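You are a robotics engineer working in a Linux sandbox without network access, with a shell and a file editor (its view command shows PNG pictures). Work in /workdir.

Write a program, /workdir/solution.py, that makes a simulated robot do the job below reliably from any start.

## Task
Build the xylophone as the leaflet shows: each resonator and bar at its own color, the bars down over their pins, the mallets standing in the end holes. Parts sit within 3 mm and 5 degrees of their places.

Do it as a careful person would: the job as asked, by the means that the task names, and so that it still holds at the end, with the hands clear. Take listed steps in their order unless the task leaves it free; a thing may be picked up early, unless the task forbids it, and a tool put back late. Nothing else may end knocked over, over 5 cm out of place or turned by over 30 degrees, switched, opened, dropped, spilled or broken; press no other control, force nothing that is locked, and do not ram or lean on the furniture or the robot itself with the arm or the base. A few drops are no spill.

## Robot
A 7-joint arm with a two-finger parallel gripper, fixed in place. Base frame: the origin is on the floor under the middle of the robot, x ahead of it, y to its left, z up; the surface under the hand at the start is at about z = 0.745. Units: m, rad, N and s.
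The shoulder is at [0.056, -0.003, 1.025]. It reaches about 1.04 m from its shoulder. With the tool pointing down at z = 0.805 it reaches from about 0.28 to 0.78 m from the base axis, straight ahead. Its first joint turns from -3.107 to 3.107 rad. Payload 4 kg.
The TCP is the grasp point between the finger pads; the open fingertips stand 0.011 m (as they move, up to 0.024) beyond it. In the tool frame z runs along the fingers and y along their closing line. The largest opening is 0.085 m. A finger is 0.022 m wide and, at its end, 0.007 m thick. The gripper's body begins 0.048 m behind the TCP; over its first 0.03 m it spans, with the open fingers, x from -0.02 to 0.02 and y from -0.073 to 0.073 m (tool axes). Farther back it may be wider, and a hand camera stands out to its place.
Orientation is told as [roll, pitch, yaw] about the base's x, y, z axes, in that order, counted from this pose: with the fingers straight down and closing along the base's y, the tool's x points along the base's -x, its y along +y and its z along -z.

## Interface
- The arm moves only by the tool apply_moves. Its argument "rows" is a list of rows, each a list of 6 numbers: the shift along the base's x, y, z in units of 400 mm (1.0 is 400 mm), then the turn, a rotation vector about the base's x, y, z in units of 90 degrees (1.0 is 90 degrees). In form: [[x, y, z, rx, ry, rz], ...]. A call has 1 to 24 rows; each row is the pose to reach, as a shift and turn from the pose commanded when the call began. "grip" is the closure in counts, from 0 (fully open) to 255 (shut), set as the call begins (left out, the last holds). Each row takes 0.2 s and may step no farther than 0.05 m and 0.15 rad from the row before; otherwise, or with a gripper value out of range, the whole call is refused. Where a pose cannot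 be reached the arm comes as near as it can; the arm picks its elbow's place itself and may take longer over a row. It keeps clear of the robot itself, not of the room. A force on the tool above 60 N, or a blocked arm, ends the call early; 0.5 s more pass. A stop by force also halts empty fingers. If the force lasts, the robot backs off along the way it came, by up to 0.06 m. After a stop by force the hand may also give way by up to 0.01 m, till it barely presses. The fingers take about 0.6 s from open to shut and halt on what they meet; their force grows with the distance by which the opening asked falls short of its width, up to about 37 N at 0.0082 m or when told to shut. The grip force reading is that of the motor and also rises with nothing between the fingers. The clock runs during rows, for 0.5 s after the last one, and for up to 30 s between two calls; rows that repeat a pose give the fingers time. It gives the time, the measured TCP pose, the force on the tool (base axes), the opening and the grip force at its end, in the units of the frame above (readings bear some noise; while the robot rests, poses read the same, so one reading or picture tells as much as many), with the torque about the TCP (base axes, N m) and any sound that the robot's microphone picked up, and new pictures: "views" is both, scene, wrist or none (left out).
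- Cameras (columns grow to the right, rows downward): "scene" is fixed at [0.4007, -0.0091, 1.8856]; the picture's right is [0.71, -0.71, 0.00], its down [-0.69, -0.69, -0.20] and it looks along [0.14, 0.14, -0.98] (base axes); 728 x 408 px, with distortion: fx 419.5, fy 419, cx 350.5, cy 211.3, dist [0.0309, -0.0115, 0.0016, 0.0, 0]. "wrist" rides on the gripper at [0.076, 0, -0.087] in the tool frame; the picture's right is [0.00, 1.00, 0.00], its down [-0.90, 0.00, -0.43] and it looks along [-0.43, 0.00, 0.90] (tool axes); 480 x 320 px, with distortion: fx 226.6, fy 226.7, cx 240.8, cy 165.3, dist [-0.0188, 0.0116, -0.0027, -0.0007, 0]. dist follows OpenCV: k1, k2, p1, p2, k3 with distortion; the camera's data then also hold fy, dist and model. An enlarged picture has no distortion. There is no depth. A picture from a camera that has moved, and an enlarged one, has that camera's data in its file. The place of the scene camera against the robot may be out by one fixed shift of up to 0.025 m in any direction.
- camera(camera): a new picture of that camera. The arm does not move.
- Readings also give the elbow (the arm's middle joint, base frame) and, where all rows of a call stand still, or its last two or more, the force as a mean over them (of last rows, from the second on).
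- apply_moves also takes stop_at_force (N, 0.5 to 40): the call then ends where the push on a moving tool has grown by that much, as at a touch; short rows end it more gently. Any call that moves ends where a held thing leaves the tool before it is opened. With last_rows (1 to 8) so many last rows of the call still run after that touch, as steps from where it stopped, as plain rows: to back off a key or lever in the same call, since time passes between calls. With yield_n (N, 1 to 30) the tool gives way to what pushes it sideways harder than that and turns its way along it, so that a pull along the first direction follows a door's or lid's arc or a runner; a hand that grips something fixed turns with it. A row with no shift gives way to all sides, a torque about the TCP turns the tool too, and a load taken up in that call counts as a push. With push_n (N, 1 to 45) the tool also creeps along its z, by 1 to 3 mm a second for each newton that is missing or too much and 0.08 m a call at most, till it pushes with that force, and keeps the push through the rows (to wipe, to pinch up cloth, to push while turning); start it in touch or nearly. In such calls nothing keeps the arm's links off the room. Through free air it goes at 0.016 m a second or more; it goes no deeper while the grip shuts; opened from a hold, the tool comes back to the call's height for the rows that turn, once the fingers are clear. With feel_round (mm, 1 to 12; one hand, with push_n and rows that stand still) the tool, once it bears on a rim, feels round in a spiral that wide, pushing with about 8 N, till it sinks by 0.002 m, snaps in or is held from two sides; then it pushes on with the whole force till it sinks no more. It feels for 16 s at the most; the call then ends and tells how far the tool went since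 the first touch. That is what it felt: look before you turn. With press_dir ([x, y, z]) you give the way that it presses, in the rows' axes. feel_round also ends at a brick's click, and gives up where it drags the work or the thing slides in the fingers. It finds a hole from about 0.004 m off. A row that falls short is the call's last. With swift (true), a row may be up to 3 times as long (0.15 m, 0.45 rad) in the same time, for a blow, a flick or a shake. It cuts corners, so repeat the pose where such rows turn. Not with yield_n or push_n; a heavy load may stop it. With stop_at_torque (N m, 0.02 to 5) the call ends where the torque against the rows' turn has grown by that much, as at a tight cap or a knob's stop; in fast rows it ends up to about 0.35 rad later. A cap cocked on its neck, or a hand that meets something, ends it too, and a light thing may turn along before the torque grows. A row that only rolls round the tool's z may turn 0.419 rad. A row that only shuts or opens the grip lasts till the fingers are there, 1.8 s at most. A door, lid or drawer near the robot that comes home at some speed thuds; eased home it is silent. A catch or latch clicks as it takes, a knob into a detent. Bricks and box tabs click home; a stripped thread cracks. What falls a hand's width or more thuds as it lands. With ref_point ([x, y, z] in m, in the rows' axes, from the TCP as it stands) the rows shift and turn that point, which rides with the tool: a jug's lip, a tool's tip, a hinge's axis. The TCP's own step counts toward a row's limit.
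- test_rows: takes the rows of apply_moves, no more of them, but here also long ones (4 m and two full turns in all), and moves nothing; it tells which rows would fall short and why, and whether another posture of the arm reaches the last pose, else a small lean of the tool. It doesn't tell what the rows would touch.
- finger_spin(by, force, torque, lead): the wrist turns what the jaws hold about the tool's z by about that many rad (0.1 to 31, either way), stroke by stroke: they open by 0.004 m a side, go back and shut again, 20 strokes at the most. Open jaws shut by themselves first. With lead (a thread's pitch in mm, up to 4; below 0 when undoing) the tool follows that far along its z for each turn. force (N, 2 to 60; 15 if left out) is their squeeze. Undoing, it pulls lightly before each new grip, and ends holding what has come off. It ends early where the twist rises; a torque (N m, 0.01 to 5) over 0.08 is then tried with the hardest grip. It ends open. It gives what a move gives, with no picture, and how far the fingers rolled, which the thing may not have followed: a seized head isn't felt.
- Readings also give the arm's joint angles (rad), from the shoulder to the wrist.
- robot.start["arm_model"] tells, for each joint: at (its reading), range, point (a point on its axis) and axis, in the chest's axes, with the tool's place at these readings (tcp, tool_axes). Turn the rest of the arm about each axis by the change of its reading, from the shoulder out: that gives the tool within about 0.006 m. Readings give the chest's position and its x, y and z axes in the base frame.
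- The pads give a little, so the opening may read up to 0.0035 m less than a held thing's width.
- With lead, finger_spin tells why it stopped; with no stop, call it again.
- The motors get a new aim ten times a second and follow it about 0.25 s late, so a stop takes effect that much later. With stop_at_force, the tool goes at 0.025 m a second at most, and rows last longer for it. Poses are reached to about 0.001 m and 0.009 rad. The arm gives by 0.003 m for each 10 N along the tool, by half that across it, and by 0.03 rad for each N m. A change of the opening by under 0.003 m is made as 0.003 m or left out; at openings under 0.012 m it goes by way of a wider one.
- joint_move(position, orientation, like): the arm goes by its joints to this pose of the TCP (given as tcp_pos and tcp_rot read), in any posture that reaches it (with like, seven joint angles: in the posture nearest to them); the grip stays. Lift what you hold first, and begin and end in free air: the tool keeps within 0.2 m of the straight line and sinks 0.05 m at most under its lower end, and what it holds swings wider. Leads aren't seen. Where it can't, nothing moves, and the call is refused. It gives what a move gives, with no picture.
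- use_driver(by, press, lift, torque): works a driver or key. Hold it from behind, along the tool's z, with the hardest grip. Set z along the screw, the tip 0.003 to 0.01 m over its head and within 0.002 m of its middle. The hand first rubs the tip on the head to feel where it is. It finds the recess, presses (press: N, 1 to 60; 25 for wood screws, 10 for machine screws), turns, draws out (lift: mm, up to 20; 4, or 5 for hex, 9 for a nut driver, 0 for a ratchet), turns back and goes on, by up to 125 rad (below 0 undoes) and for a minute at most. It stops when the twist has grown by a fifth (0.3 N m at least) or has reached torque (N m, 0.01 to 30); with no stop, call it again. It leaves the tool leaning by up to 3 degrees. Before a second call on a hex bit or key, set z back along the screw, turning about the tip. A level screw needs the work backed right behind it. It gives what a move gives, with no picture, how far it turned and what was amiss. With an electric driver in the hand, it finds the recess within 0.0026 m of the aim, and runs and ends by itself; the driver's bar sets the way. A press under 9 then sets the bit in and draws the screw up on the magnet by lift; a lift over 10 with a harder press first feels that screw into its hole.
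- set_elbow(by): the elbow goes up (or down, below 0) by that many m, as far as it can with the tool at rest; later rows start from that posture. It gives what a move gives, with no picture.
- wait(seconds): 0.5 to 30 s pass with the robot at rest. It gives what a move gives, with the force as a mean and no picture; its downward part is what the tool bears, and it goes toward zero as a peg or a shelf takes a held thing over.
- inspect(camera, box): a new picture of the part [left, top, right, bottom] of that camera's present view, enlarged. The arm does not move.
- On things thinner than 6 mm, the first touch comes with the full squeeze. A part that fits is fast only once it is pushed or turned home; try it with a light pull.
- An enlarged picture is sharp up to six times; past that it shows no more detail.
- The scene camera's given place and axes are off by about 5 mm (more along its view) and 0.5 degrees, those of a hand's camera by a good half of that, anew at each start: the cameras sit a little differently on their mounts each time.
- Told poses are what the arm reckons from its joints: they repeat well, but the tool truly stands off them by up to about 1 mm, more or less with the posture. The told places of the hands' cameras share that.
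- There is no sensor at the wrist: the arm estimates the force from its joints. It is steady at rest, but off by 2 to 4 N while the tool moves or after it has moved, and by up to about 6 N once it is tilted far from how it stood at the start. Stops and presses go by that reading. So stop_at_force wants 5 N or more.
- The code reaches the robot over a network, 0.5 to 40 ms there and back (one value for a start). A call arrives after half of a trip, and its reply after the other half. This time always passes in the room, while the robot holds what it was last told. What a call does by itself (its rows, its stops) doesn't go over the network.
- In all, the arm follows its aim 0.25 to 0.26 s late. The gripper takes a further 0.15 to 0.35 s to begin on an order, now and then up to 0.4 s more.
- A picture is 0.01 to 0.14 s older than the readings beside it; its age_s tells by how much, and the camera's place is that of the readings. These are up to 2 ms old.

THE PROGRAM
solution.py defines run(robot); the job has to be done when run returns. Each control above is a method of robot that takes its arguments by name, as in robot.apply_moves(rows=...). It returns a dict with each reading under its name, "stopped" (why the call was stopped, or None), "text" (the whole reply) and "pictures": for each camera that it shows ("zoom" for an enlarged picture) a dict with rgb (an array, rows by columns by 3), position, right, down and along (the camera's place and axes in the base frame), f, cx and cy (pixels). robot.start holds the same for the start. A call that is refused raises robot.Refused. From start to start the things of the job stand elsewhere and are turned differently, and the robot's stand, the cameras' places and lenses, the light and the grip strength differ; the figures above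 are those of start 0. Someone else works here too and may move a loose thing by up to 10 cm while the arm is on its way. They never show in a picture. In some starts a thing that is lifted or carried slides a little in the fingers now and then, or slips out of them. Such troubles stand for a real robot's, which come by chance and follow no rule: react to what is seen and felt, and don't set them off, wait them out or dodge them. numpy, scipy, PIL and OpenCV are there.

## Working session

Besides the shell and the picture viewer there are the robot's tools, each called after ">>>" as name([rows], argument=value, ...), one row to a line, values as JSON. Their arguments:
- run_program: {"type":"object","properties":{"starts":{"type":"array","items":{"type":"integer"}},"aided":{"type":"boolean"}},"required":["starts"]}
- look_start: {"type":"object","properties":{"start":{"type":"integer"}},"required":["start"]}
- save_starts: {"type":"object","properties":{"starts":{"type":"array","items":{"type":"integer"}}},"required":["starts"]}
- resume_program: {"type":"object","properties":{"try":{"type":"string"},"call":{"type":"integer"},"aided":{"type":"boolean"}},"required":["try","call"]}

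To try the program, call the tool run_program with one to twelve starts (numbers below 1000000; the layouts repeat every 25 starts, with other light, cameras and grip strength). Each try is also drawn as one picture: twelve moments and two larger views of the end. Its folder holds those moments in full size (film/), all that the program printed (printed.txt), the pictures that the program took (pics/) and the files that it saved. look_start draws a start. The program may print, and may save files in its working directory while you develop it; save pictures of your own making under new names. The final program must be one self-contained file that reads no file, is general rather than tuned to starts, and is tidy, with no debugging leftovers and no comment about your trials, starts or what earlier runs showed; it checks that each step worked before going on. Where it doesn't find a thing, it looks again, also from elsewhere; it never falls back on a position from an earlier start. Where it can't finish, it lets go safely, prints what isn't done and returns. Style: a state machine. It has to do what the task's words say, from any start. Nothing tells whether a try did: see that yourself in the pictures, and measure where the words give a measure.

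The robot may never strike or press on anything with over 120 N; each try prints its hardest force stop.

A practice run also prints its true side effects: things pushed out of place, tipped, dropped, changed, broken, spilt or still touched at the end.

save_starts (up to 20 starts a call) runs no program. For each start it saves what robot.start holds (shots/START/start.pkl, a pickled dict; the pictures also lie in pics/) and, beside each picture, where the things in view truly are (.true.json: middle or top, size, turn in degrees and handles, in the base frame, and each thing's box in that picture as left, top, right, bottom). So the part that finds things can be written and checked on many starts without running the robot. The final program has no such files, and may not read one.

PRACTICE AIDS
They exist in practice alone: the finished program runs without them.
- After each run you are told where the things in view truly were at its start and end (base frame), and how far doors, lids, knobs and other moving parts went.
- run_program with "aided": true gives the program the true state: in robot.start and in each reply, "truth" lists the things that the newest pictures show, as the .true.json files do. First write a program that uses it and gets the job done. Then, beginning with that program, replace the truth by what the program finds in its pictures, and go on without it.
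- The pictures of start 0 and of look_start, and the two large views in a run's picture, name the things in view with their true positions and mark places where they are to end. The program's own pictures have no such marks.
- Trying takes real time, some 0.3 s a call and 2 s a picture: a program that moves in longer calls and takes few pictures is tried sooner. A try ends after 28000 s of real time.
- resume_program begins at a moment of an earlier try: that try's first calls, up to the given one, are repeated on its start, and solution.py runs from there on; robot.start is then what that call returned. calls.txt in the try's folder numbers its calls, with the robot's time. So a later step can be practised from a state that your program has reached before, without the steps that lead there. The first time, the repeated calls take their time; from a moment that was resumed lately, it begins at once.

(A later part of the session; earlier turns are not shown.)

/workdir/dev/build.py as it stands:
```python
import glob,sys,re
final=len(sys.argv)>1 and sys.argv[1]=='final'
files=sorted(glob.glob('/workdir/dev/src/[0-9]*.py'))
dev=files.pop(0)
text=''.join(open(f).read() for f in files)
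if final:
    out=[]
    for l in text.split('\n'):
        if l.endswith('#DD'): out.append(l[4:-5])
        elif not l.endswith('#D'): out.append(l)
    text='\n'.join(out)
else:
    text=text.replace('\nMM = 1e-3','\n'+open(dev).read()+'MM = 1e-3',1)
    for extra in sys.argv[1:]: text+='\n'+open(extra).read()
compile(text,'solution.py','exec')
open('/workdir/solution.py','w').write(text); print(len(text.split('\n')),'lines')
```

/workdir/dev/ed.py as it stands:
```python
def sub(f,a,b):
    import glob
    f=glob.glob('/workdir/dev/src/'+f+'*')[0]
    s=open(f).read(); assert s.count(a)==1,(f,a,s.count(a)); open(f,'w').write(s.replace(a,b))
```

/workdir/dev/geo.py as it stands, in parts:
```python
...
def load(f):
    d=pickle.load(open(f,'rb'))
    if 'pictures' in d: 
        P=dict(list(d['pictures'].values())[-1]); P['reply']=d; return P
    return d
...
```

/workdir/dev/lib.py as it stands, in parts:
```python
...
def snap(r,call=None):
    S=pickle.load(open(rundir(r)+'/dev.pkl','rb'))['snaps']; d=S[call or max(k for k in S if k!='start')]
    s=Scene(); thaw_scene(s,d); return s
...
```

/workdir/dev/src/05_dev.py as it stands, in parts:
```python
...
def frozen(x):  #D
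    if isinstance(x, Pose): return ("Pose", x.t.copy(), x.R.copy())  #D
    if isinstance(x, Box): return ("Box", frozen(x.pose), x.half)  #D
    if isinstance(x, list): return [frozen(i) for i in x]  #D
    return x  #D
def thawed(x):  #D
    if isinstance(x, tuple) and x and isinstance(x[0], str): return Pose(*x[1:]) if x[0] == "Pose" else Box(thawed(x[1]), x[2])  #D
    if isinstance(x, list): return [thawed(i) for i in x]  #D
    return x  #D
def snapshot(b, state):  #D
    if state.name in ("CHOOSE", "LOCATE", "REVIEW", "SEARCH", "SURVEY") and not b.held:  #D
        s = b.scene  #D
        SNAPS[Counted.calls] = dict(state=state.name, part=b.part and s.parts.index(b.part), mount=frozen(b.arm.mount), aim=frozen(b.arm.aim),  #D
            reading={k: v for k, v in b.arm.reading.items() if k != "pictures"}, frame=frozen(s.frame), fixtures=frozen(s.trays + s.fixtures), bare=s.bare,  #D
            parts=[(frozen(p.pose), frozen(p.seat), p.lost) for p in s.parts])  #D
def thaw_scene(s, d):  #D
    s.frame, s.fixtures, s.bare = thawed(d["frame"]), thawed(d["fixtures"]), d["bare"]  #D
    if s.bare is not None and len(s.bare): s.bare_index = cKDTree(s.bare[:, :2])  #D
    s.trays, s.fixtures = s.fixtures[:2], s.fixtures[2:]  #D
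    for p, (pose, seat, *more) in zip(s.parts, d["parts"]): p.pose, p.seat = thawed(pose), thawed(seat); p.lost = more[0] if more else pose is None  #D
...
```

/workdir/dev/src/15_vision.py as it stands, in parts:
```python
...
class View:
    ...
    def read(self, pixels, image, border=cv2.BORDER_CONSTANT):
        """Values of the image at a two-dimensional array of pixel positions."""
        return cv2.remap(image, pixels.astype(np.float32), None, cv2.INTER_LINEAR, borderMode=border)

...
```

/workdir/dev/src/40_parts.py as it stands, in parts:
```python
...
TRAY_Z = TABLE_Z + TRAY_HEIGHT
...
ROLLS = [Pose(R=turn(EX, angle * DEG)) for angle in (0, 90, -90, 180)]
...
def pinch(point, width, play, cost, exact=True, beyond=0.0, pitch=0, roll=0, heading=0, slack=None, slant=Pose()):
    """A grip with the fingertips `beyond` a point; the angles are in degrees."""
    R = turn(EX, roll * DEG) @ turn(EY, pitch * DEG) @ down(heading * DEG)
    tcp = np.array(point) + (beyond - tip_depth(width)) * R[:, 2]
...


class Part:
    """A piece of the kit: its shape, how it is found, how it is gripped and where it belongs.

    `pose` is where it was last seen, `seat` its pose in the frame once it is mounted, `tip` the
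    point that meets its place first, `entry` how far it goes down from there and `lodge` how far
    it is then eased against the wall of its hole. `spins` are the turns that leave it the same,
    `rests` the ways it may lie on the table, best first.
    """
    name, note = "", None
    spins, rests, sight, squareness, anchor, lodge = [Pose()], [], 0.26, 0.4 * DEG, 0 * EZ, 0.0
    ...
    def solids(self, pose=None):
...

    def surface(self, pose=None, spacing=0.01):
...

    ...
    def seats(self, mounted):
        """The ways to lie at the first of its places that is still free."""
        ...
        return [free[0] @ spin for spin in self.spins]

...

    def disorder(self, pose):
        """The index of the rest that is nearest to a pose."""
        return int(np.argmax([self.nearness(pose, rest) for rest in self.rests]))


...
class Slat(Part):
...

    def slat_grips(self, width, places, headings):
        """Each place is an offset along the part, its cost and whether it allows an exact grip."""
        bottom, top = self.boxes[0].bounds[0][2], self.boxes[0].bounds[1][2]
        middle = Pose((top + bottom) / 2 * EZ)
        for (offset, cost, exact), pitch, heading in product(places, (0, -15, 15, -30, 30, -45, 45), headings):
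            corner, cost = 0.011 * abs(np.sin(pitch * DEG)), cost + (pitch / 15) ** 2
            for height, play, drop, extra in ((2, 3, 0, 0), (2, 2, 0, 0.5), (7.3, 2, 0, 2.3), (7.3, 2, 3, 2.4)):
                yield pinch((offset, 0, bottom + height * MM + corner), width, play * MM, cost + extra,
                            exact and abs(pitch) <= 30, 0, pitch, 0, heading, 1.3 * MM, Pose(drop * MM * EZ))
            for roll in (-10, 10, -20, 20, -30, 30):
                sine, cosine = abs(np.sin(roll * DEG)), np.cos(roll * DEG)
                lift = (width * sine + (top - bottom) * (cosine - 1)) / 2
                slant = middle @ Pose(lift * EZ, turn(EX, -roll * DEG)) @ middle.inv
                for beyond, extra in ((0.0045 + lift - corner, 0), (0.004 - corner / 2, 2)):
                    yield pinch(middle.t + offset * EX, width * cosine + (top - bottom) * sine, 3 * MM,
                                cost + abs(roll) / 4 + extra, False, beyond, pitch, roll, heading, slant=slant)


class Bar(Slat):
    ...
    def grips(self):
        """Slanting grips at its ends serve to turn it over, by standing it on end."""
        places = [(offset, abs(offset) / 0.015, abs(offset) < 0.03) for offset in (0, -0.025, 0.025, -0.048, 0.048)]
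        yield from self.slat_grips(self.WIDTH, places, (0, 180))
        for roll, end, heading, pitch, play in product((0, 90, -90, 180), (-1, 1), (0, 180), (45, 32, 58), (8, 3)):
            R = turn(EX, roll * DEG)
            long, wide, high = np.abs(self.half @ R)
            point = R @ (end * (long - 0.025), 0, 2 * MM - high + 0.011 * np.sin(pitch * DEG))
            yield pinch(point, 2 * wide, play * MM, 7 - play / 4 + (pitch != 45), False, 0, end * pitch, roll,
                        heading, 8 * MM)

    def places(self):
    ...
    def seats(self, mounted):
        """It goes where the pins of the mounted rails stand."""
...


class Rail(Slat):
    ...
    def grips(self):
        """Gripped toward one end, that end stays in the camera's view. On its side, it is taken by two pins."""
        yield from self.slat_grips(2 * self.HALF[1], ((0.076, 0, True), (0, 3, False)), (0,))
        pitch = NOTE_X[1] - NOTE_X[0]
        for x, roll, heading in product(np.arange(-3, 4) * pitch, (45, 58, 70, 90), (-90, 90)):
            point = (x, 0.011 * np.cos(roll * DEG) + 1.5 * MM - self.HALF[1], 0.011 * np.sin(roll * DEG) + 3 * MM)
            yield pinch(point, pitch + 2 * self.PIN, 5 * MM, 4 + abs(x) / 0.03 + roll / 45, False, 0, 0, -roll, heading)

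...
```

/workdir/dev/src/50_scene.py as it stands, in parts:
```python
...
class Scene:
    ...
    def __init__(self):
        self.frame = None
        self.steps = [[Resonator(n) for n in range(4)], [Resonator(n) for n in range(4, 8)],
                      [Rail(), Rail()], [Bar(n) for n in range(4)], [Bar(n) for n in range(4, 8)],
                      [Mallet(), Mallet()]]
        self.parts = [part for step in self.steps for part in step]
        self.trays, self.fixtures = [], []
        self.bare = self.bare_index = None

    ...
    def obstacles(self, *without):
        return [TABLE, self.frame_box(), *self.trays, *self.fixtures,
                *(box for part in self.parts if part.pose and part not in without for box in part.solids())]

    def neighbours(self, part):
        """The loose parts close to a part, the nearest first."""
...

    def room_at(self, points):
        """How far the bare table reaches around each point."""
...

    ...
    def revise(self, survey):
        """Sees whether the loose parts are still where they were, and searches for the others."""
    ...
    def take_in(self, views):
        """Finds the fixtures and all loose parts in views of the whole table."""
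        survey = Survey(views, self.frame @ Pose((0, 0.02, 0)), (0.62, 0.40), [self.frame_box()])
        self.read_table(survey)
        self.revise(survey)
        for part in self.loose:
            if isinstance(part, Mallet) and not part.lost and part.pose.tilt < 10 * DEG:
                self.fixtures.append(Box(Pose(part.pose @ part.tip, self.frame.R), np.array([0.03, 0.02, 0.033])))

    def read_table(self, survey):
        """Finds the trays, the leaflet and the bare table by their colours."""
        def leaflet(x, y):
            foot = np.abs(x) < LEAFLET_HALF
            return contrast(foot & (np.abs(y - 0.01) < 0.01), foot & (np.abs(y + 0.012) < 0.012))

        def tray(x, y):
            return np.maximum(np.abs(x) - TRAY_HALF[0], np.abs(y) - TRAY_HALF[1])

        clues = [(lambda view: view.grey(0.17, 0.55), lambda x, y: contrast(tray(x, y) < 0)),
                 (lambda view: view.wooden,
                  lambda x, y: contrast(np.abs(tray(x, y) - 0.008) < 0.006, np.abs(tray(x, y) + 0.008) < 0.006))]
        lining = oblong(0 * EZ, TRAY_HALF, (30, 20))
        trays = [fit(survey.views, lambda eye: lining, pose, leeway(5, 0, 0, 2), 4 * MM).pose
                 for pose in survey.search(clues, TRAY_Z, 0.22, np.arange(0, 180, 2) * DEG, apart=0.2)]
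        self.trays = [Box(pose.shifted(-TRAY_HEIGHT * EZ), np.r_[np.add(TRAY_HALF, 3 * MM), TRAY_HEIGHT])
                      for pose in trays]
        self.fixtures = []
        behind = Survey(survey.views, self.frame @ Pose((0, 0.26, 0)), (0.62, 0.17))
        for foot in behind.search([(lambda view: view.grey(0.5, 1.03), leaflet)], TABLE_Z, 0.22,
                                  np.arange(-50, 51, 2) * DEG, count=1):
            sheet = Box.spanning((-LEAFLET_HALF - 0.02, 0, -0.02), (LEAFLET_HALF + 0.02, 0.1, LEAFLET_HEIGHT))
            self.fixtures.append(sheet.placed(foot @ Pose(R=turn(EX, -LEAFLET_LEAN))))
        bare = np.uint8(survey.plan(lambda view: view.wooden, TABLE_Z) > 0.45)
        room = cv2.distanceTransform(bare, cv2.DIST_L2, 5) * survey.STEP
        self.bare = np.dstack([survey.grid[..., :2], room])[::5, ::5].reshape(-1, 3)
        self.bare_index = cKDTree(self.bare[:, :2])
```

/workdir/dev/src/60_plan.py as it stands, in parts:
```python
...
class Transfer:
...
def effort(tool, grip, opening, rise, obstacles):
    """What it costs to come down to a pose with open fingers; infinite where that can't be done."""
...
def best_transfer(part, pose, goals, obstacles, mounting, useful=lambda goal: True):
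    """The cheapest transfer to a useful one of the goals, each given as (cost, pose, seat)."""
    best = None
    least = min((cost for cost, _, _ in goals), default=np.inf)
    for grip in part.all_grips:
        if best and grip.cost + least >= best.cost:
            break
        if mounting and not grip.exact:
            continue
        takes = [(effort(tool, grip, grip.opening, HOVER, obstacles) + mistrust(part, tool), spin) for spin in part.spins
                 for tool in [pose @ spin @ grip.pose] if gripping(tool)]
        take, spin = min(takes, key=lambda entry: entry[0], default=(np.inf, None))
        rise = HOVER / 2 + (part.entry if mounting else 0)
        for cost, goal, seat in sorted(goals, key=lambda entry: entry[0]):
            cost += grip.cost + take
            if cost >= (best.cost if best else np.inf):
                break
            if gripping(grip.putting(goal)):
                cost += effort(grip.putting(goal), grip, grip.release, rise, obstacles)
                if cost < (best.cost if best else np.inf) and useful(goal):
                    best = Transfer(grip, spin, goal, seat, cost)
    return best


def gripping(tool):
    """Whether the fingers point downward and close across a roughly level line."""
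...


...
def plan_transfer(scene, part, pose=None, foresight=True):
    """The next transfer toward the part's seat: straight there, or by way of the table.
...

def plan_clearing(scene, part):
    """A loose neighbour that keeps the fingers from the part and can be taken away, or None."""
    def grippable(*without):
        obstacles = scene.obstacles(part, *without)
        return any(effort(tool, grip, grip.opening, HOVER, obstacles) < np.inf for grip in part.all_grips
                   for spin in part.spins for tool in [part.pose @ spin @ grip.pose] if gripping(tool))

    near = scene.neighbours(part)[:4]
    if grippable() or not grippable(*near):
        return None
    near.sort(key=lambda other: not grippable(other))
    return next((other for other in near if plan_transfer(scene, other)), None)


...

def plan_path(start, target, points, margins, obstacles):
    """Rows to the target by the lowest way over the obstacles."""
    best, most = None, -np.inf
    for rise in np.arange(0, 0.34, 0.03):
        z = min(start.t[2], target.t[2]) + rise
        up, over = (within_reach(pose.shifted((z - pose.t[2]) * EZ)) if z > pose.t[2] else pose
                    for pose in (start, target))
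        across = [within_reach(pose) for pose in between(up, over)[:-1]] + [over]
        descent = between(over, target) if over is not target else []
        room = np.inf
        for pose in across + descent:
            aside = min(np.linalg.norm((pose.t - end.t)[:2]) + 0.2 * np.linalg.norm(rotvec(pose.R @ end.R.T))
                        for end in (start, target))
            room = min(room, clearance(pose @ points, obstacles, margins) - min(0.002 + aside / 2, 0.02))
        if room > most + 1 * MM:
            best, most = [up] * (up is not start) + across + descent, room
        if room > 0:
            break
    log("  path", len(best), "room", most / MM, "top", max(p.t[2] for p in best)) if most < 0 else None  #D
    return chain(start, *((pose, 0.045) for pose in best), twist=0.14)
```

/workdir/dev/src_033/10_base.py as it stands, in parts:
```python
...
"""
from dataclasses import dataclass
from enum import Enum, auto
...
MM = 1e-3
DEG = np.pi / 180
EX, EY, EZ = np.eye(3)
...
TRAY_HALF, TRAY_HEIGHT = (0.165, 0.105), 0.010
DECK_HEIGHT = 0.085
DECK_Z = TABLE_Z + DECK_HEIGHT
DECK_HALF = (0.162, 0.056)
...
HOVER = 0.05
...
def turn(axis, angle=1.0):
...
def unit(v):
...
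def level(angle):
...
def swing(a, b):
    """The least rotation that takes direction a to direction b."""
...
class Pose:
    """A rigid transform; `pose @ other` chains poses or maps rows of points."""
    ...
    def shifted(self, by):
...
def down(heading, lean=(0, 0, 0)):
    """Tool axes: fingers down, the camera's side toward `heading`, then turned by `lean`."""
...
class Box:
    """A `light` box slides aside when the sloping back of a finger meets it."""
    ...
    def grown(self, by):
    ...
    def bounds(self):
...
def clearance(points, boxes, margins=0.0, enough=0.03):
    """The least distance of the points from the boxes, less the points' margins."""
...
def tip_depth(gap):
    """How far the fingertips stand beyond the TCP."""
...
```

View /workdir/pics/a.png

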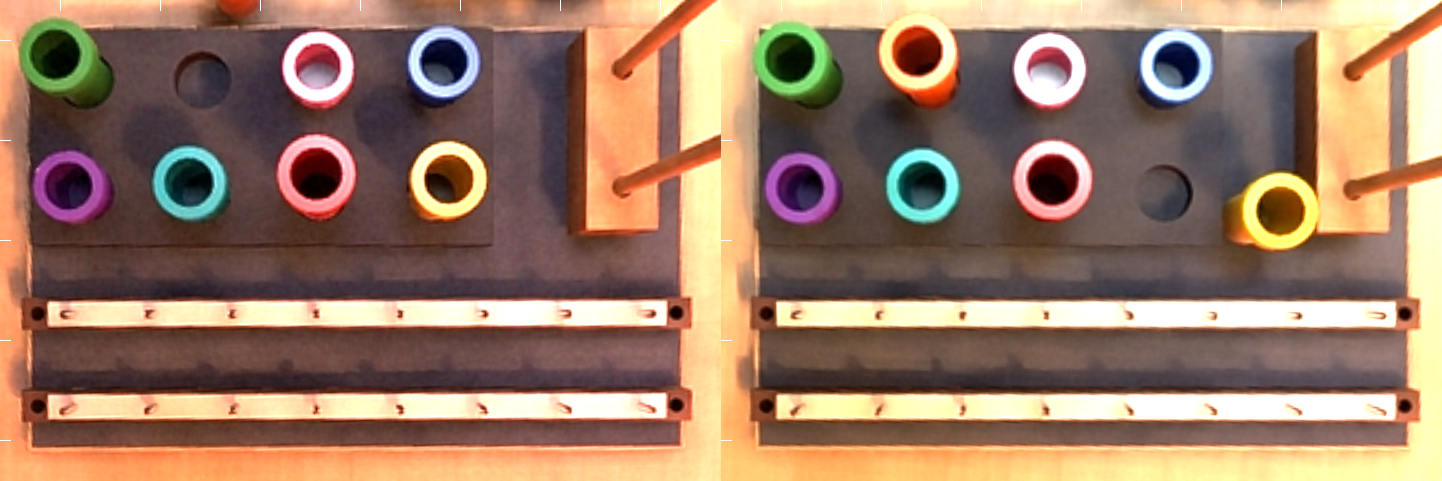

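```bash
cd /workdir/dev && python3 - <<'EOF'
from ed import sub
import re
sub('10','''DECK_HEIGHT = 0.085
''','''RACK_HALF, RACK_HEIGHT, RACK_PITCH = (0.116, 0.054), 0.012, (0.058, 0.056)
DECK_HEIGHT = 0.085
''')
sub('10','from dataclasses import dataclass','from dataclasses import dataclass, replace')
sub('50','''        self.trays, self.fixtures = [], []
''','''        self.trays, self.racks, self.fixtures = [], [], []
''')
sub('50','''*self.trays, *self.fixtures,''','''*self.trays, *self.racks, *self.fixtures,''')
sub('50','''        self.revise(survey)
        for part in self.loose:
''','''        self.revise(survey)
        self.racks = self.racks or self.find_racks()
        for part in self.loose:
''')
sub('50','''    def read_table(self, survey):''','''    def find_racks(self):
        """The rack, known by the resonators that stand in the pattern of its holes."""
        feet = [part.pose @ part.tip for part in self.loose if isinstance(part, Resonator) and not part.lost]
        holes = np.array(list(product(np.arange(4) - 1.5, (-0.5, 0.5), [0]))) * (*RACK_PITCH, 0)
        for tray, foot, hole in product(self.trays, feet, holes):
            rack = Pose(np.r_[foot[:2], TRAY_Z], tray.pose.R) @ Pose(-hole)
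            if np.sum(cKDTree(feet).query(rack @ holes)[0] < 0.008) > 6:
                return [Box(rack, np.r_[RACK_HALF, RACK_HEIGHT])]
        return []

    def read_table(self, survey):''')
sub('05','''fixtures=frozen(s.trays + s.fixtures)''','''fixtures=frozen(s.trays + s.fixtures), racks=frozen(s.racks)''')
sub('05','''    s.trays, s.fixtures = s.fixtures[:2]''','''    s.racks = thawed(d.get("racks", []))  #D
    s.trays, s.fixtures = s.fixtures[:2]''')
sub('40','''    def disorder(self, pose):''','''    def rested(self, pose, ground):
        """The pose, tipped into its nearest rest on level ground."""
        rest = self.rests[self.disorder(pose)]
        up = max((pose.R @ spin.R @ rest.R[2] for spin in self.spins), key=lambda up: up[2])
        return Pose([*pose.t[:2], ground + rest.t[2]], swing(up, EZ) @ pose.R)

    def disorder(self, pose):''')
sub('40','''    def slat_grips(self, width, places, headings):
        """Each place is an offset along the part, its cost and whether it allows an exact grip."""
        bottom, top = self.boxes[0].bounds[0][2], self.boxes[0].bounds[1][2]
''','''    def slat_grips(self, block, places, headings):
        """Each place is an offset along the block, its cost and whether it allows an exact grip."""
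        bottom, top, width = block.bounds[0][2], block.bounds[1][2], 2 * block.half[1]
''')
sub('40','''        """Slanting grips at its ends serve to turn it over, by standing it on end."""
        places = [(offset, abs(offset) / 0.015, abs(offset) < 0.03) for offset in (0, -0.025, 0.025, -0.048, 0.048)]
        yield from self.slat_grips(self.WIDTH, places, (0, 180))
        for roll, end, heading, pitch, play in product((0, 90, -90, 180), (-1, 1), (0, 180), (45, 32, 58), (8, 3)):
            R = turn(EX, roll * DEG)
            long, wide, high = np.abs(self.half @ R)
            point = R @ (end * (long - 0.025), 0, 2 * MM - high + 0.011 * np.sin(pitch * DEG))
            yield pinch(point, 2 * wide, play * MM, 7 - play / 4 + (pitch != 45), False, 0, end * pitch, roll,
                        heading, 8 * MM)
''','''        """It can be taken on any side. Slanting grips at its ends turn it over, by standing it on end."""
        places = [(offset, abs(offset) / 0.015, abs(offset) < 0.03) for offset in (0, -0.025, 0.025, -0.048, 0.048)]
        for roll in ROLLS:
            long, wide, high = half = np.abs(self.half @ roll.R)
            slanting = [pinch((end * (long - 0.025), 0, 2 * MM - high + 0.011 * np.sin(pitch * DEG)), 2 * wide,
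                              play * MM, 6 - play / 4 + (pitch != 45), False, 0, end * pitch, 0, heading)
                        for end, heading, pitch, play in product((-1, 1), (0, 180), (45, 32, 58), (8, 3))]
            for grip in [*self.slat_grips(Box(Pose(), half), places, (0, 180)), *slanting]:
                yield replace(grip, pose=roll @ grip.pose, slant=roll @ grip.slant @ roll.inv,
                              exact=grip.exact and roll is ROLLS[0])
''')
sub('40','self.slat_grips(2 * self.HALF[1], ((0.076','self.slat_grips(self.boxes[0], ((0.076')
sub('60','''        if mounting and not grip.exact:
            continue
''','''        if not mounting:
            grip = replace(grip, release=max(grip.release, min(grip.width + 0.014, 0.085)))
        elif not grip.exact:
            continue
''')
s=open('src/60_plan.py').read()
a,b=s.index('def plan_clearing'),s.index('def plan_path')
s=s[:a]+'''def grippable(part, pose, obstacles):
    return any(effort(tool, grip, grip.opening, HOVER, obstacles) < np.inf for grip in part.all_grips
               for spin in part.spins for tool in [pose @ spin @ grip.pose] if gripping(tool))


def plan_clearing(scene, part):
    """A loose neighbour that keeps the fingers from the part and can be taken away, or None."""
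    def freed(*without):
        return grippable(part, part.pose, scene.obstacles(part, *without))

    near = scene.neighbours(part)[:4]
    if freed() or not freed(*near):
        return None
    return next((other for other in sorted(near, key=lambda other: not freed(other))
                 if plan_transfer(scene, other)), None)


def touches(part, obstacles):
    """Poses in which the shut fingertips can press on the part's ridge, best first."""
    box = max(part.solids(), key=lambda box: box.half.max())
    axis, long = box.pose.R[:, box.half.argmax()], box.half.max()
    ridge = box.pose.t + (box.bounds[1][2] - box.pose.t[2] - long * abs(axis[2])) * EZ
    options = []
    for share, heading, lean in product((0, -0.5, 0.5, -1, 1), np.arange(0, 360, 30), np.arange(-45, 46, 15)):
        R = down(heading * DEG, np.cross(level(heading * DEG), EZ) * lean * DEG)
        lowest = R @ (-0.011 * np.sign(R[2, 0].round(3)), 0, tip_depth(0))
        tool = Pose(ridge + share * (long - 0.015) * axis - lowest, R)
        options.append((effort(tool, SHUT, 0, HOVER, obstacles) + 6 * abs(share) + abs(lean) / 20, tool))
    return [tool for cost, tool in sorted(options, key=lambda option: option[0]) if cost < np.inf]


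def free_shifts(scene, part, obstacles):
    """The ways in which the part can slide, as (shift, pose at the end, room there), shortest first."""
    body = part.surface()
    bottom = body[:, 2].min()
    walls = [box for box in obstacles if box.bounds[1][2] > bottom + 0.005]
    floors = [box for box in obstacles if box.bounds[1][2] <= bottom + 0.005]
    known = [box.grown(0.015) for box in scene.trays + part.solids()]
    tightest = min(clearance(body, walls), 0) - 1 * MM
    for distance, way in product((0.02, 0.04, 0.07, 0.11, 0.16, 0.22), map(level, np.arange(0, 360, 10) * DEG)):
        rooms = [clearance(body + along * way, walls) for along in np.arange(distance, 0, -0.007)]
        shadow = (body + distance * way) * (1, 1, 0)
        strange = (scene.room_at(shadow) == 0) & np.all([box.distance(shadow + TRAY_Z * EZ) > 0 for box in known], axis=0)
        ground = max((box.bounds[1][2] for box in floors if box.distance(shadow + box.pose.t * EZ).min() < 0), default=0)
        if min(rooms) > tightest and strange.mean() < 0.1 and ground > bottom - 0.025:
            yield distance * way, part.rested(part.pose.shifted(distance * way), ground), rooms[0]


def plan_drag(scene, part):
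    """A touch and a shift that bring the part to where it can be gripped, else to the most room."""
    obstacles = scene.obstacles(part)
    tools, best, most = touches(part, obstacles)[:60], None, 0.0
    for shift, pose, room in free_shifts(scene, part, obstacles):
        tool = next((tool for tool in tools if all(effort(tool.shifted(share * shift), SHUT, 0, HOVER, obstacles) < np.inf
                                                   for share in (1, 0.5, 0.75, 0.25))), None)
        if tool and all(grippable(part, pose.shifted(miss * unit(shift)), obstacles) for miss in (-0.008, 0.004)):
            return tool, shift
        if tool and room > most:
            best, most = (tool, shift), room
    return best


'''+s[b:]
open('src/60_plan.py','w').write(s)
sub('40','''class Part:
    """A piece''','''SHUT = pinch(0 * EZ, 0, 0, 0)


class Part:
    """A piece''')
EOF
python3 build.py; Q=1 python3 - <<'EOF'
from lib import *
def tell(s,p):
    t0=time.time(); t=plan_transfer(s,p); print('transfer',t and (round(t.cost,1),p.disorder(t.goal)),'%.1f'%(time.time()-t0))
    if not t:
        o=plan_clearing(s,p); print(' clear',o and o.name,'%.1f'%(time.time()-t0)); d=plan_drag(s,p); print(' drag',d and (d[0].t,d[0].R[:,2],d[1]/MM),'%.1f'%(time.time()-t0))
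R=snap('033_start135',34).find_racks(); print([(b.pose.t,b.pose.yaw/DEG) for b in R])
for c in (106,118):
    s=snap('034_start135',c); s.racks=R; tell(s,s.parts[2])
for c in (417,429,475):
    s=snap('034_start135',c); tell(s,s.parts[15])
s=snap('031_start100'); p=s.parts[15]
for q in s.parts[:15]: q.seat=q.seat or q.seats(s.mounted)[0]; q.pose=s.frame@q.seat
tell(s,p)
for d in sorted(glob.glob('/workdir/runs/033_*')):
    r=os.path.basename(d); s=snap(r,[k for k,v in pickle.load(open(d+'/dev.pkl','rb'))['snaps'].items() if k!='start' and v['state']=='LOCATE'][0]); print(len(s.find_racks()),end=' ')
EOF
```

```text
2304 lines
[(array([ 0.51, -0.39,  0.75]), np.float64(-0.011601995638794405))]
transfer None 0.7
 clear None 0.8
 drag (array([ 0.64, -0.45,  0.8 ]), array([ 0.43,  0.25, -0.87]), array([-20.,   0.,   0.])) 1.3
transfer None 0.8
 clear None 1.1
 drag (array([ 0.64, -0.45,  0.8 ]), array([ 0.61,  0.35, -0.71]), array([-20.,   0.,   0.])) 1.5
transfer (np.float64(5.6), 5) 17.0
transfer (np.float64(6.9), 5) 12.1
transfer None 8.9
 clear None 11.6
 drag (array([0.75, 0.11, 0.78]), array([ 0.,  0., -1.]), array([ 3.47, 19.7 ,  0.  ])) 23.0
transfer None 0.5
 clear None 0.7
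 drag (array([0.73, 0.45, 0.79]), array([ 0.43,  0.25, -0.87]), array([  54.72, -150.35,    0.  ])) 21.9
1 1 1 1 1 1 1 1 1 1 1 1 
```

```bash
cd /workdir/dev; wc -l src/*; cat src/10_base.py src/20_arm.py
```

```text
    52 src/05_dev.py
   294 src/10_base.py
   385 src/15_vision.py
   142 src/20_arm.py
    66 src/30_frame.py
   488 src/40_parts.py
   184 src/50_scene.py
   206 src/60_plan.py
   486 src/70_build.py
  2303 total
"""Builds the xylophone as its leaflet shows: resonators, pin rails, bars, mallets.

Every part is found in the hand camera's pictures by fitting a model of its edges. It is
looked at again just before it is gripped, measured in the fingers, lowered onto its place
under a force limit and checked there.
"""
from dataclasses import dataclass, replace
from enum import Enum, auto
from functools import cached_property, lru_cache
from itertools import product

import cv2
import numpy as np
from scipy.ndimage import gaussian_filter1d
from scipy.optimize import least_squares
from scipy.spatial import cKDTree
from scipy.spatial.transform import Rotation

MM = 1e-3
DEG = np.pi / 180
EX, EY, EZ = np.eye(3)

# ---------------------------------------------------------------- the kit (m)
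# The frame's axes lie in the middle of its deck: x from red to pink, y to the back, z up.
TABLE_Z = 0.745
TRAY_HALF, TRAY_HEIGHT = (0.165, 0.105), 0.010
RACK_HALF, RACK_HEIGHT, RACK_PITCH = (0.116, 0.054), 0.012, (0.058, 0.056)
DECK_HEIGHT = 0.085
DECK_Z = TABLE_Z + DECK_HEIGHT
DECK_HALF = (0.162, 0.056)
FRAME_HALF = (0.195, 0.066)
NOTE_X = (np.arange(8) - 3.5) * 0.040
MARK_HALF, MARK_Y = (0.0127, 0.0046), 0.0245
DOWEL_X, DOWEL_HEIGHT, RAIL_Y = 0.159, 0.012, 0.0425
END_HOLE_X, END_HOLE_RADIUS = 0.180, 0.0045
LEAFLET_HALF, LEAFLET_HEIGHT, LEAFLET_LEAN = 0.205, 0.34, 28 * DEG

COLOURS = ("red", "orange", "yellow", "green", "teal", "blue", "purple", "pink")
# The letters C to B, a character to a millimetre.
LETTERS = """
..+####+.. .++++++... ..++++++.. .+######+. ..+###+... ..######.. +######+..
.+######+. .#######+. .+######+. .+######+. .+######.. .+######+. +#######+.
.########. .########. .+######+. .+######+. .########. .+######+. +########.
+###++###+ .###++###. .+###+++.. .+###++++. +###++###. .+######+. +###++###.
+###..###+ .###..###. .+###..... .+###..... +###..###. .+######+. +###.+###+
+###..###+ .###..###. .+###..... .+###..... +###..###. .+##++##+. +###.+###.
+###..###+ .###..###. .+###..... .+######+. +###...... .###++###. +###+####.
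+###..+++. .###..###. .+####++.. .+######+. +###..+++. .###++###. +#######+.
+###...... .###..###. .+######.. .+######+. +###.+###. .###++###. +#######+.
+###...... .###..###. .+######.. .+###+++.. +###.+###. .###++###. +###+####.
+###..###+ .###..###. .+###+.... .+###..... +###..###. .###++###. +###..###+
+###..###+ .###..###. .+###..... .+###..... +###..###. +###++###+ +###..###+
+###..###+ .###..###. .+###..... .+###..... +###..###. +########+ +###..###+
+###++###+ .###..###. .+###..... .+###..... +###.+###. +########+ +###.+###+
.########+ .###++###. .+###+++.. .+###..... +###+####. +########+ +###+####.
.########. .#######+. .+######+. .+###..... .########. +###..###+ +########.
.+######+. .#######.. .+######+. .+###..... .+#######. +###..###+ +#######+.
..++##++.. .++++++... ..+++++++. .+###..... ..+###+++. +###..###+ +#####++..
"""
PAINT = np.array([(200, 48, 45), (250, 125, 42), (235, 185, 50), (70, 125, 52),
                  (45, 135, 122), (52, 72, 138), (112, 55, 128), (245, 130, 152)])
DECK_WOOD, TABLE_WOOD = (205, 130, 68), (200, 148, 103)
# hue and its spread (degrees), saturations between which it fades in and out, least brightness
PAINT_RANGE = ((1, 8, (0.42, 0.65, 2, 3), 0.10), (20, 8, (0.60, 0.80, 2, 3), 0.15),
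               (44, 10, (0.45, 0.68, 2, 3), 0.12), (105, 35, (0.18, 0.33, 2, 3), 0.06),
               (180, 22, (0.20, 0.35, 2, 3), 0.06), (226, 18, (0.20, 0.35, 2, 3), 0.06),
               (288, 28, (0.22, 0.38, 2, 3), 0.06), (345, 16, (0.15, 0.30, 0.53, 0.68), 0.22))

# ---------------------------------------------------------------- the robot (m)
SHOULDER = np.array([0.058, 0.0, 1.025])
UPPER_ARM, FOREARM, WRIST_TO_TCP = 0.421, 0.314, 0.310
REACH, BEND = (0.27, 0.722), (12 * DEG, 114 * DEG)
HOVER = 0.05


# ================================================================ geometry
def turn(axis, angle=1.0):
    return cv2.Rodrigues(np.asarray(axis, float) * angle)[0]


def rotvec(R):
    return Rotation.from_matrix(R).as_rotvec()


def unit(v):
    return v / np.maximum(np.linalg.norm(v, axis=-1, keepdims=True), 1e-12)


def wrap(angle):
    return (angle + np.pi) % (2 * np.pi) - np.pi


def bearing(v):
    return np.arctan2(v[1], v[0])


def level(angle):
    return np.array([np.cos(angle), np.sin(angle), 0.0])


def swing(a, b):
    """The least rotation that takes direction a to direction b."""
    axis = np.cross(a, b)
    return turn(unit(axis), np.arctan2(np.linalg.norm(axis), np.dot(a, b)))


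class Pose:
    """A rigid transform; `pose @ other` chains poses or maps rows of points."""

    def __init__(self, t=(0, 0, 0), R=np.eye(3)):
        self.t, self.R = np.array(t, float), np.array(R, float)

    def __matmul__(self, other):
        if isinstance(other, Pose):
            return Pose(self.R @ other.t + self.t, self.R @ other.R)
        return np.asarray(other) @ self.R.T + self.t

    @property
    def inv(self):
        return Pose(-self.t @ self.R, self.R.T)

    @property
    def yaw(self):
        return bearing(self.R[:, 0])

    @property
    def tilt(self):
        return np.arccos(np.clip(self.R[2, 2], -1, 1))

    def shifted(self, by):
        return Pose(self.t + by, self.R)

    def nudged(self, step, axes=None):
        """Shifted by step[:3] and turned by step[3:], both in the given axes or its own."""
        axes = self.R if axes is None else axes
        return Pose(self.t + axes @ step[:3], turn(axes @ step[3:]) @ self.R)


def ramp(value, start, end):
    return np.clip((value - start) / (end - start), 0, 1)


def flat(position, yaw=0.0):
    return Pose(position, turn(EZ, yaw))


def down(heading, lean=(0, 0, 0)):
    """Tool axes: fingers down, the camera's side toward `heading`, then turned by `lean`."""
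    return turn(lean) @ turn(EZ, heading) @ np.diag([1.0, -1.0, -1.0])


def wrist_of(tool):
    return tool.t - WRIST_TO_TCP * tool.R[:, 2]


def wrist_angles(tool):
    """How far the wrist bends and twists for this pose, with the elbow up."""
    arm = wrist_of(tool) - SHOULDER
    span = np.linalg.norm(arm)
    corner = np.arccos(np.clip((span ** 2 + FOREARM ** 2 - UPPER_ARM ** 2) / (2 * span * FOREARM), -1, 1))
    slope = np.arcsin(arm[2] / span) - corner
    x, y, z = (np.cos(slope) * level(bearing(arm)) + np.sin(slope) * EZ) @ tool.R
    return np.arccos(np.clip(z, -1, 1)), np.arctan2(y, x)


def heading_and_lean(pose):
    """Undoes `down`; the heading is counted the way round that the wrist can take."""
    tip = swing(-EZ, pose.R[:, 2])
    near = bearing(wrist_of(pose) - SHOULDER) + wrist_angles(pose)[1]
    return near + wrap(bearing(tip.T @ pose.R[:, 0]) - near), rotvec(tip)


def in_reach(tool):
    bend, twist = wrist_angles(tool)
    return (REACH[0] < np.linalg.norm(wrist_of(tool) - SHOULDER) < REACH[1]
            and BEND[0] < bend < BEND[1] and abs(twist) < 160 * DEG)


def within_reach(tool):
    """The pose, drawn toward the shoulder or pushed from it as far as the arm needs."""
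    arm = wrist_of(tool) - SHOULDER
    near, far = (np.sqrt(max(r * r - arm[2] ** 2, 0.05)) for r in REACH)
    span = np.hypot(*arm[:2])
    shift = np.clip(span, near + 0.01, far - 0.005) - span
    poses = [tool.shifted(level(bearing(arm)) * (shift - nearer)) for nearer in np.arange(0, 0.1, 0.01)]
    return next((pose for pose in poses if wrist_angles(pose)[0] < BEND[1]), poses[0])


def between(a, b, step=0.04, twist=0.13):
    """Poses from a (left out) to b, close enough together to be rows."""
    (head_a, lean_a), (head_b, lean_b) = heading_and_lean(a), heading_and_lean(b)
    angle = abs(head_b - head_a) + np.linalg.norm(lean_b - lean_a)
    count = int(np.ceil(max(np.linalg.norm(b.t - a.t) / step, angle / twist, 1)))
    return [Pose(a.t + s * (b.t - a.t),
                 down(head_a + s * (head_b - head_a), lean_a + s * (lean_b - lean_a)))
            for s in np.arange(1, count + 1) / count]


def chain(start, *legs, twist=0.13):
    """Rows from the start along (target, step) legs."""
    poses = [start]
    for target, step in legs:
        poses += between(poses[-1], target, step, twist)
    return poses[1:]


@dataclass
class Box:
    """A `light` box slides aside when the sloping back of a finger meets it."""
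    pose: Pose
    half: np.ndarray
    light: bool = False

    @staticmethod
    def spanning(low, high):
        low, high = np.array(low), np.array(high)
        return Box(Pose((low + high) / 2), np.abs(high - low) / 2)

    def distance(self, points):
        out = np.abs(self.pose.inv @ points) - self.half
        return np.linalg.norm(np.maximum(out, 0), axis=-1) + np.minimum(out.max(axis=-1), 0)

    def hides(self, eye, points):
        start = self.pose.inv @ eye
        ray = self.pose.inv @ points - start + 1e-12
        ends = np.stack([(-self.half - start) / ray, (self.half - start) / ray])
        enter, leave = ends.min(axis=0).max(axis=-1), ends.max(axis=0).min(axis=-1)
        return (enter < leave) & (enter < 1) & (leave > 0)

    def placed(self, pose):
        return Box(pose @ self.pose, self.half, self.light)

    def grown(self, by):
        return Box(self.pose, self.half + by)

    def corners(self):
        return self.pose @ (self.half * np.array(list(product((-1, 1), repeat=3))))

    @cached_property
    def bounds(self):
        extent = np.abs(self.pose.R) @ self.half
        return self.pose.t - extent, self.pose.t + extent

    def surface(self, spacing):
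        ticks = [np.linspace(-h, h, int(2 * h / spacing) + 2) for h in self.half]
        points = np.stack(np.meshgrid(*ticks), axis=-1).reshape(-1, 3)
        return self.pose @ points[np.any(np.abs(points) > self.half - 1e-9, axis=1)]


def clearance(points, boxes, margins=0.0, enough=0.03):
    """The least distance of the points from the boxes, less the points' margins."""
    margins = np.broadcast_to(margins, len(points))
    low, high = points.min(axis=0) - enough, points.max(axis=0) + enough
    least = enough
    for box in boxes:
        if np.all(box.bounds[0] < high) and np.all(box.bounds[1] > low):
            near = points[:, 2] < box.bounds[1][2] + enough
            least = (box.distance(points[near]) - margins[near]).min(initial=least)
    return least


# ================================================================ the hand's shape
def tip_depth(gap):
    """How far the fingertips stand beyond the TCP."""
    return np.interp(gap, [0.015, 0.025, 0.031, 0.041, 0.052, 0.070, 0.085],
                     [0.024, 0.0237, 0.023, 0.022, 0.0204, 0.016, 0.0105])


def finger_boxes(gap):
    tip, inner = tip_depth(gap), gap / 2
    shapes = [(0.011, inner, inner + 0.0072, tip - 0.038, tip),
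              (0.008, inner + 0.007, inner + 0.0112, tip - 0.045, tip - 0.0045),
              (0.008, inner + 0.011, inner + 0.0135, tip - 0.045, tip - 0.007),
              (0.015, inner + 0.001, inner + 0.028, tip - 0.060, tip - 0.037),
              (0.020, inner + 0.002, 0.057 + gap / 5, -0.085, tip - 0.052)]
    return [Box.spanning((-x, side * y0, z0), (x, side * y1, z1))
            for x, y0, y1, z0, z1 in shapes for side in (-1, 1)]


BODY_BOXES = [Box.spanning((-0.020, -0.040, -0.075), (0.020, 0.040, -0.048)),
              Box.spanning((-0.038, -0.043, -0.150), (0.038, 0.043, -0.075)),
              Box.spanning((-0.046, -0.046, -0.350), (0.046, 0.046, -0.150)),
              Box.spanning((0.040, -0.024, -0.125), (0.104, 0.024, -0.074)),
              Box.spanning((0.046, -0.046, -0.205), (0.100, 0.046, -0.160))]


@lru_cache
def hand_points(millimetres):
    """Points on the hand at an opening, and the room that each wants around it."""
    boxes = finger_boxes(millimetres * MM) + BODY_BOXES
    spacing = [0.006] * 6 + [0.012] * 4 + [0.02] * 5
    margin = [0.0] * 6 + [0.003] * 4 + [0.008] * 5
    points = [box.surface(step) for box, step in zip(boxes, spacing)]
    return np.concatenate(points), np.repeat(margin, [len(p) for p in points])


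# ================================================================ the arm
class Setback(Exception):
    """A step did not work out."""


class Arm:
    """Moves the tool, works the fingers and takes pictures."""

    def __init__(self, robot):
        self.robot = robot
        self.reading = robot.start
        self.aim = self.tool
        lens = robot.start["pictures"]["wrist"]
        self.lens = lens["f"], np.array([lens["cx"], lens["cy"]]), np.array(lens["rgb"].shape[1::-1])
        axes = Rotation.from_matrix(np.array(robot.start["arm_model"]["tool_axes"]).T).as_matrix()
        self.told_mount = Pose(self.tool.t, axes).inv @ told_camera(lens)
        self.mount = self.told_mount

    @property
    def tool(self):
        turned = Rotation.from_euler("xyz", self.reading["tcp_rot"]).as_matrix()
        return Pose(self.reading["tcp_pos"], turned @ down(np.pi))

    @property
    def gap(self):
        return self.reading["finger_gap"]

    def unfold(self, ahead):
        """Takes the posture with the elbow up and the wrist in the middle of its range."""
        self.follow(between(self.aim, self.aim.shifted(EZ * max(1.15 - self.aim.t[2], 0))))
        self.aim = Pose(SHOULDER * EX + 0.40 * level(ahead) + 1.12 * EZ, down(ahead))
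        self.reading = self.robot.joint_move(position=self.aim.t.tolist(),
                                             orientation=[0, 0, float(wrap(ahead - np.pi))],
                                             like=[float(ahead), 0.2, 0, 1.4, 0, 1.5, 0])

    def straighten(self, unfolding=True):
        """Brings the elbow back to the top where it has wandered off to the side."""
        first, _, third, *_ = self.reading["joint angles"]
        ahead = bearing(wrist_of(self.aim) - SHOULDER)
        if unfolding and (abs(first - ahead) > 1.6 or abs(third) > 1.5):
            log("  stop: unfolding", self.reading["joint angles"])  #D
            self.unfold(ahead)
        elif abs(third) > 0.5:
            self.reading = self.robot.set_elbow(by=0.15)
            log("  elbow", third, np.array(self.reading["joint angles"]), (self.tool.t - self.aim.t) / MM)  #D

    def follow(self, poses, gap=None, **options):
        """Runs through the poses; False where a force or a joint's end stopped it."""
        free = not options
        if gap is not None:
            options["grip"] = int(np.clip(round((0.0852 - gap) / 0.000334), 0, 255))
        while poses:
            start = self.aim
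            count = next((i for i, pose in enumerate(poses[:24])
                          if np.linalg.norm(rotvec(pose.R @ start.R.T)) > 2.8), 24)
            batch, poses = poses[:count], poses[count:]
            rows = [[*(pose.t - start.t) / 0.4, *rotvec(pose.R @ start.R.T) / (np.pi / 2)]
                    for pose in batch]
            self.reading = self.robot.apply_moves(rows=np.array(rows).tolist(), **options)
            self.aim, tool = batch[-1], self.tool
            if self.reading["stopped"] or "out of reach" in self.reading["text"]: log("  stop", self.reading["stopped"] or " ".join(l for l in self.reading["text"].split("\n") if "out of reach" in l), self.reading["contact_force"], (tool.t - self.aim.t) / MM, "" if self.reading["stopped"] else self.reading["text"].split("joint angles:")[1].split("\n")[0])  #D
            error = tool.t - self.aim.t
            twisted = np.linalg.norm(rotvec(tool.R @ self.aim.R.T)) > 0.03
            if self.reading["stopped"] or "out of reach" in self.reading["text"]:
                way = unit(self.aim.t - start.t)
                on_line = start.t + way * np.dot(tool.t - start.t, way)
                self.aim = Pose(on_line if np.linalg.norm(on_line - tool.t) < 2 * MM else tool.t,
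                                tool.R if twisted else self.aim.R)
                return False
            if free:
                gain = 1.0 if np.linalg.norm(error) > 2 * MM else 0.2
                twist = rotvec(tool.R @ self.aim.R.T) * (1.0 if twisted else 0.1)
                self.aim = Pose(self.aim.t + gain * error, turn(twist) @ self.aim.R)
        return True

    def run(self, poses, gap=None, settle=2):
        if not self.follow(poses + poses[-1:] * settle, gap):
            raise Setback("the arm was stopped on its way")

    def move(self, *targets, gap=None, settle=2):
        self.run(chain(self.aim, *((target, 0.04) for target in targets)), gap, settle)

    def creep(self, *legs, force=7.0):
        """Goes slowly along (target, step) legs; False where it touched something on the way."""
        return self.follow(chain(self.aim, *legs, twist=0.03), stop_at_force=force)

    def wipe(self, shift, force=9.0):
        """Shifts the tool while it presses downward."""
        self.follow([self.aim] * 3 + between(self.aim, self.aim.shifted(shift), 0.005), push_n=force,
                    press_dir=[0, 0, -1])
        self.aim = Pose(self.tool.t, self.aim.R)

    def grip(self, gap):
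        self.follow([self.aim] * 4, gap)
        return self.gap

    def pixels_of(self, points, tool=None):
        f, centre, _ = self.lens
        local = ((tool or self.tool) @ self.mount).inv @ np.atleast_2d(points)
        return f * local[:, :2] / np.maximum(local[:, 2:], 1e-3) + centre

    def look(self, points=None, zoom=6.0):
        """A picture from the hand, enlarged as far as it still shows the points."""
        size = self.lens[2]
        low, high = np.zeros(2), size
        if points is not None:
            pixels = np.clip(self.pixels_of(points), 0, size)
            low, high = pixels.min(axis=0), pixels.max(axis=0)
        extent = size * min(max(((high - low + 8) / size).max(), 1 / zoom), 1.0)
        return self.look_through(np.clip((low + high - extent) / 2, 0, size - extent), extent)

    def look_through(self, corner, extent):
        box = [int(round(v)) for v in (*corner, *(np.add(corner, extent)))]
        picture = self.robot.inspect(camera="wrist", box=box)["pictures"]["zoom"]
        tool = Pose(self.tool.t, told_camera(picture).R @ self.told_mount.R.T)
        PICS.append((tool @ self.mount, tool, self.gap))  #D
        return View(picture, tool @ self.mount, tool, self.gap)

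    def look_ahead(self):
        """The largest picture that the fingers stay out of."""
        size = self.lens[2]
        return self.look_through((size[0] / 6, 0), size / 1.5)

    def look_from_above(self):
        rows, columns = self.robot.start["pictures"]["scene"]["rgb"].shape[:2]
        picture = self.robot.inspect(camera="scene", box=[0, 0, columns, rows])["pictures"]["zoom"]
        PICS.append((told_camera(picture), None, 0))  #D
        return View(picture, told_camera(picture))

    def vantage(self, point, heading, distance, lean=0.0, aside=0.0):
        """A tool pose with the point in the middle of `look_ahead`, or off it by an angle to the
        side, leaning as the reach needs."""
        outward = np.cross(level(bearing(point - SHOULDER)), EZ)
        for extra in np.arange(0, 40, 5) * DEG:
            R = turn(outward, extra) @ down(heading, np.cross(level(heading), EZ) * lean)
            sight = R @ turn(EY, -11 * DEG) @ turn(EX, aside) @ EZ
            tool = Pose(point - distance * sight - R @ self.mount.t, R)
            if np.linalg.norm(wrist_of(tool) - SHOULDER) < REACH[1]:
                break
        return within_reach(tool)
```

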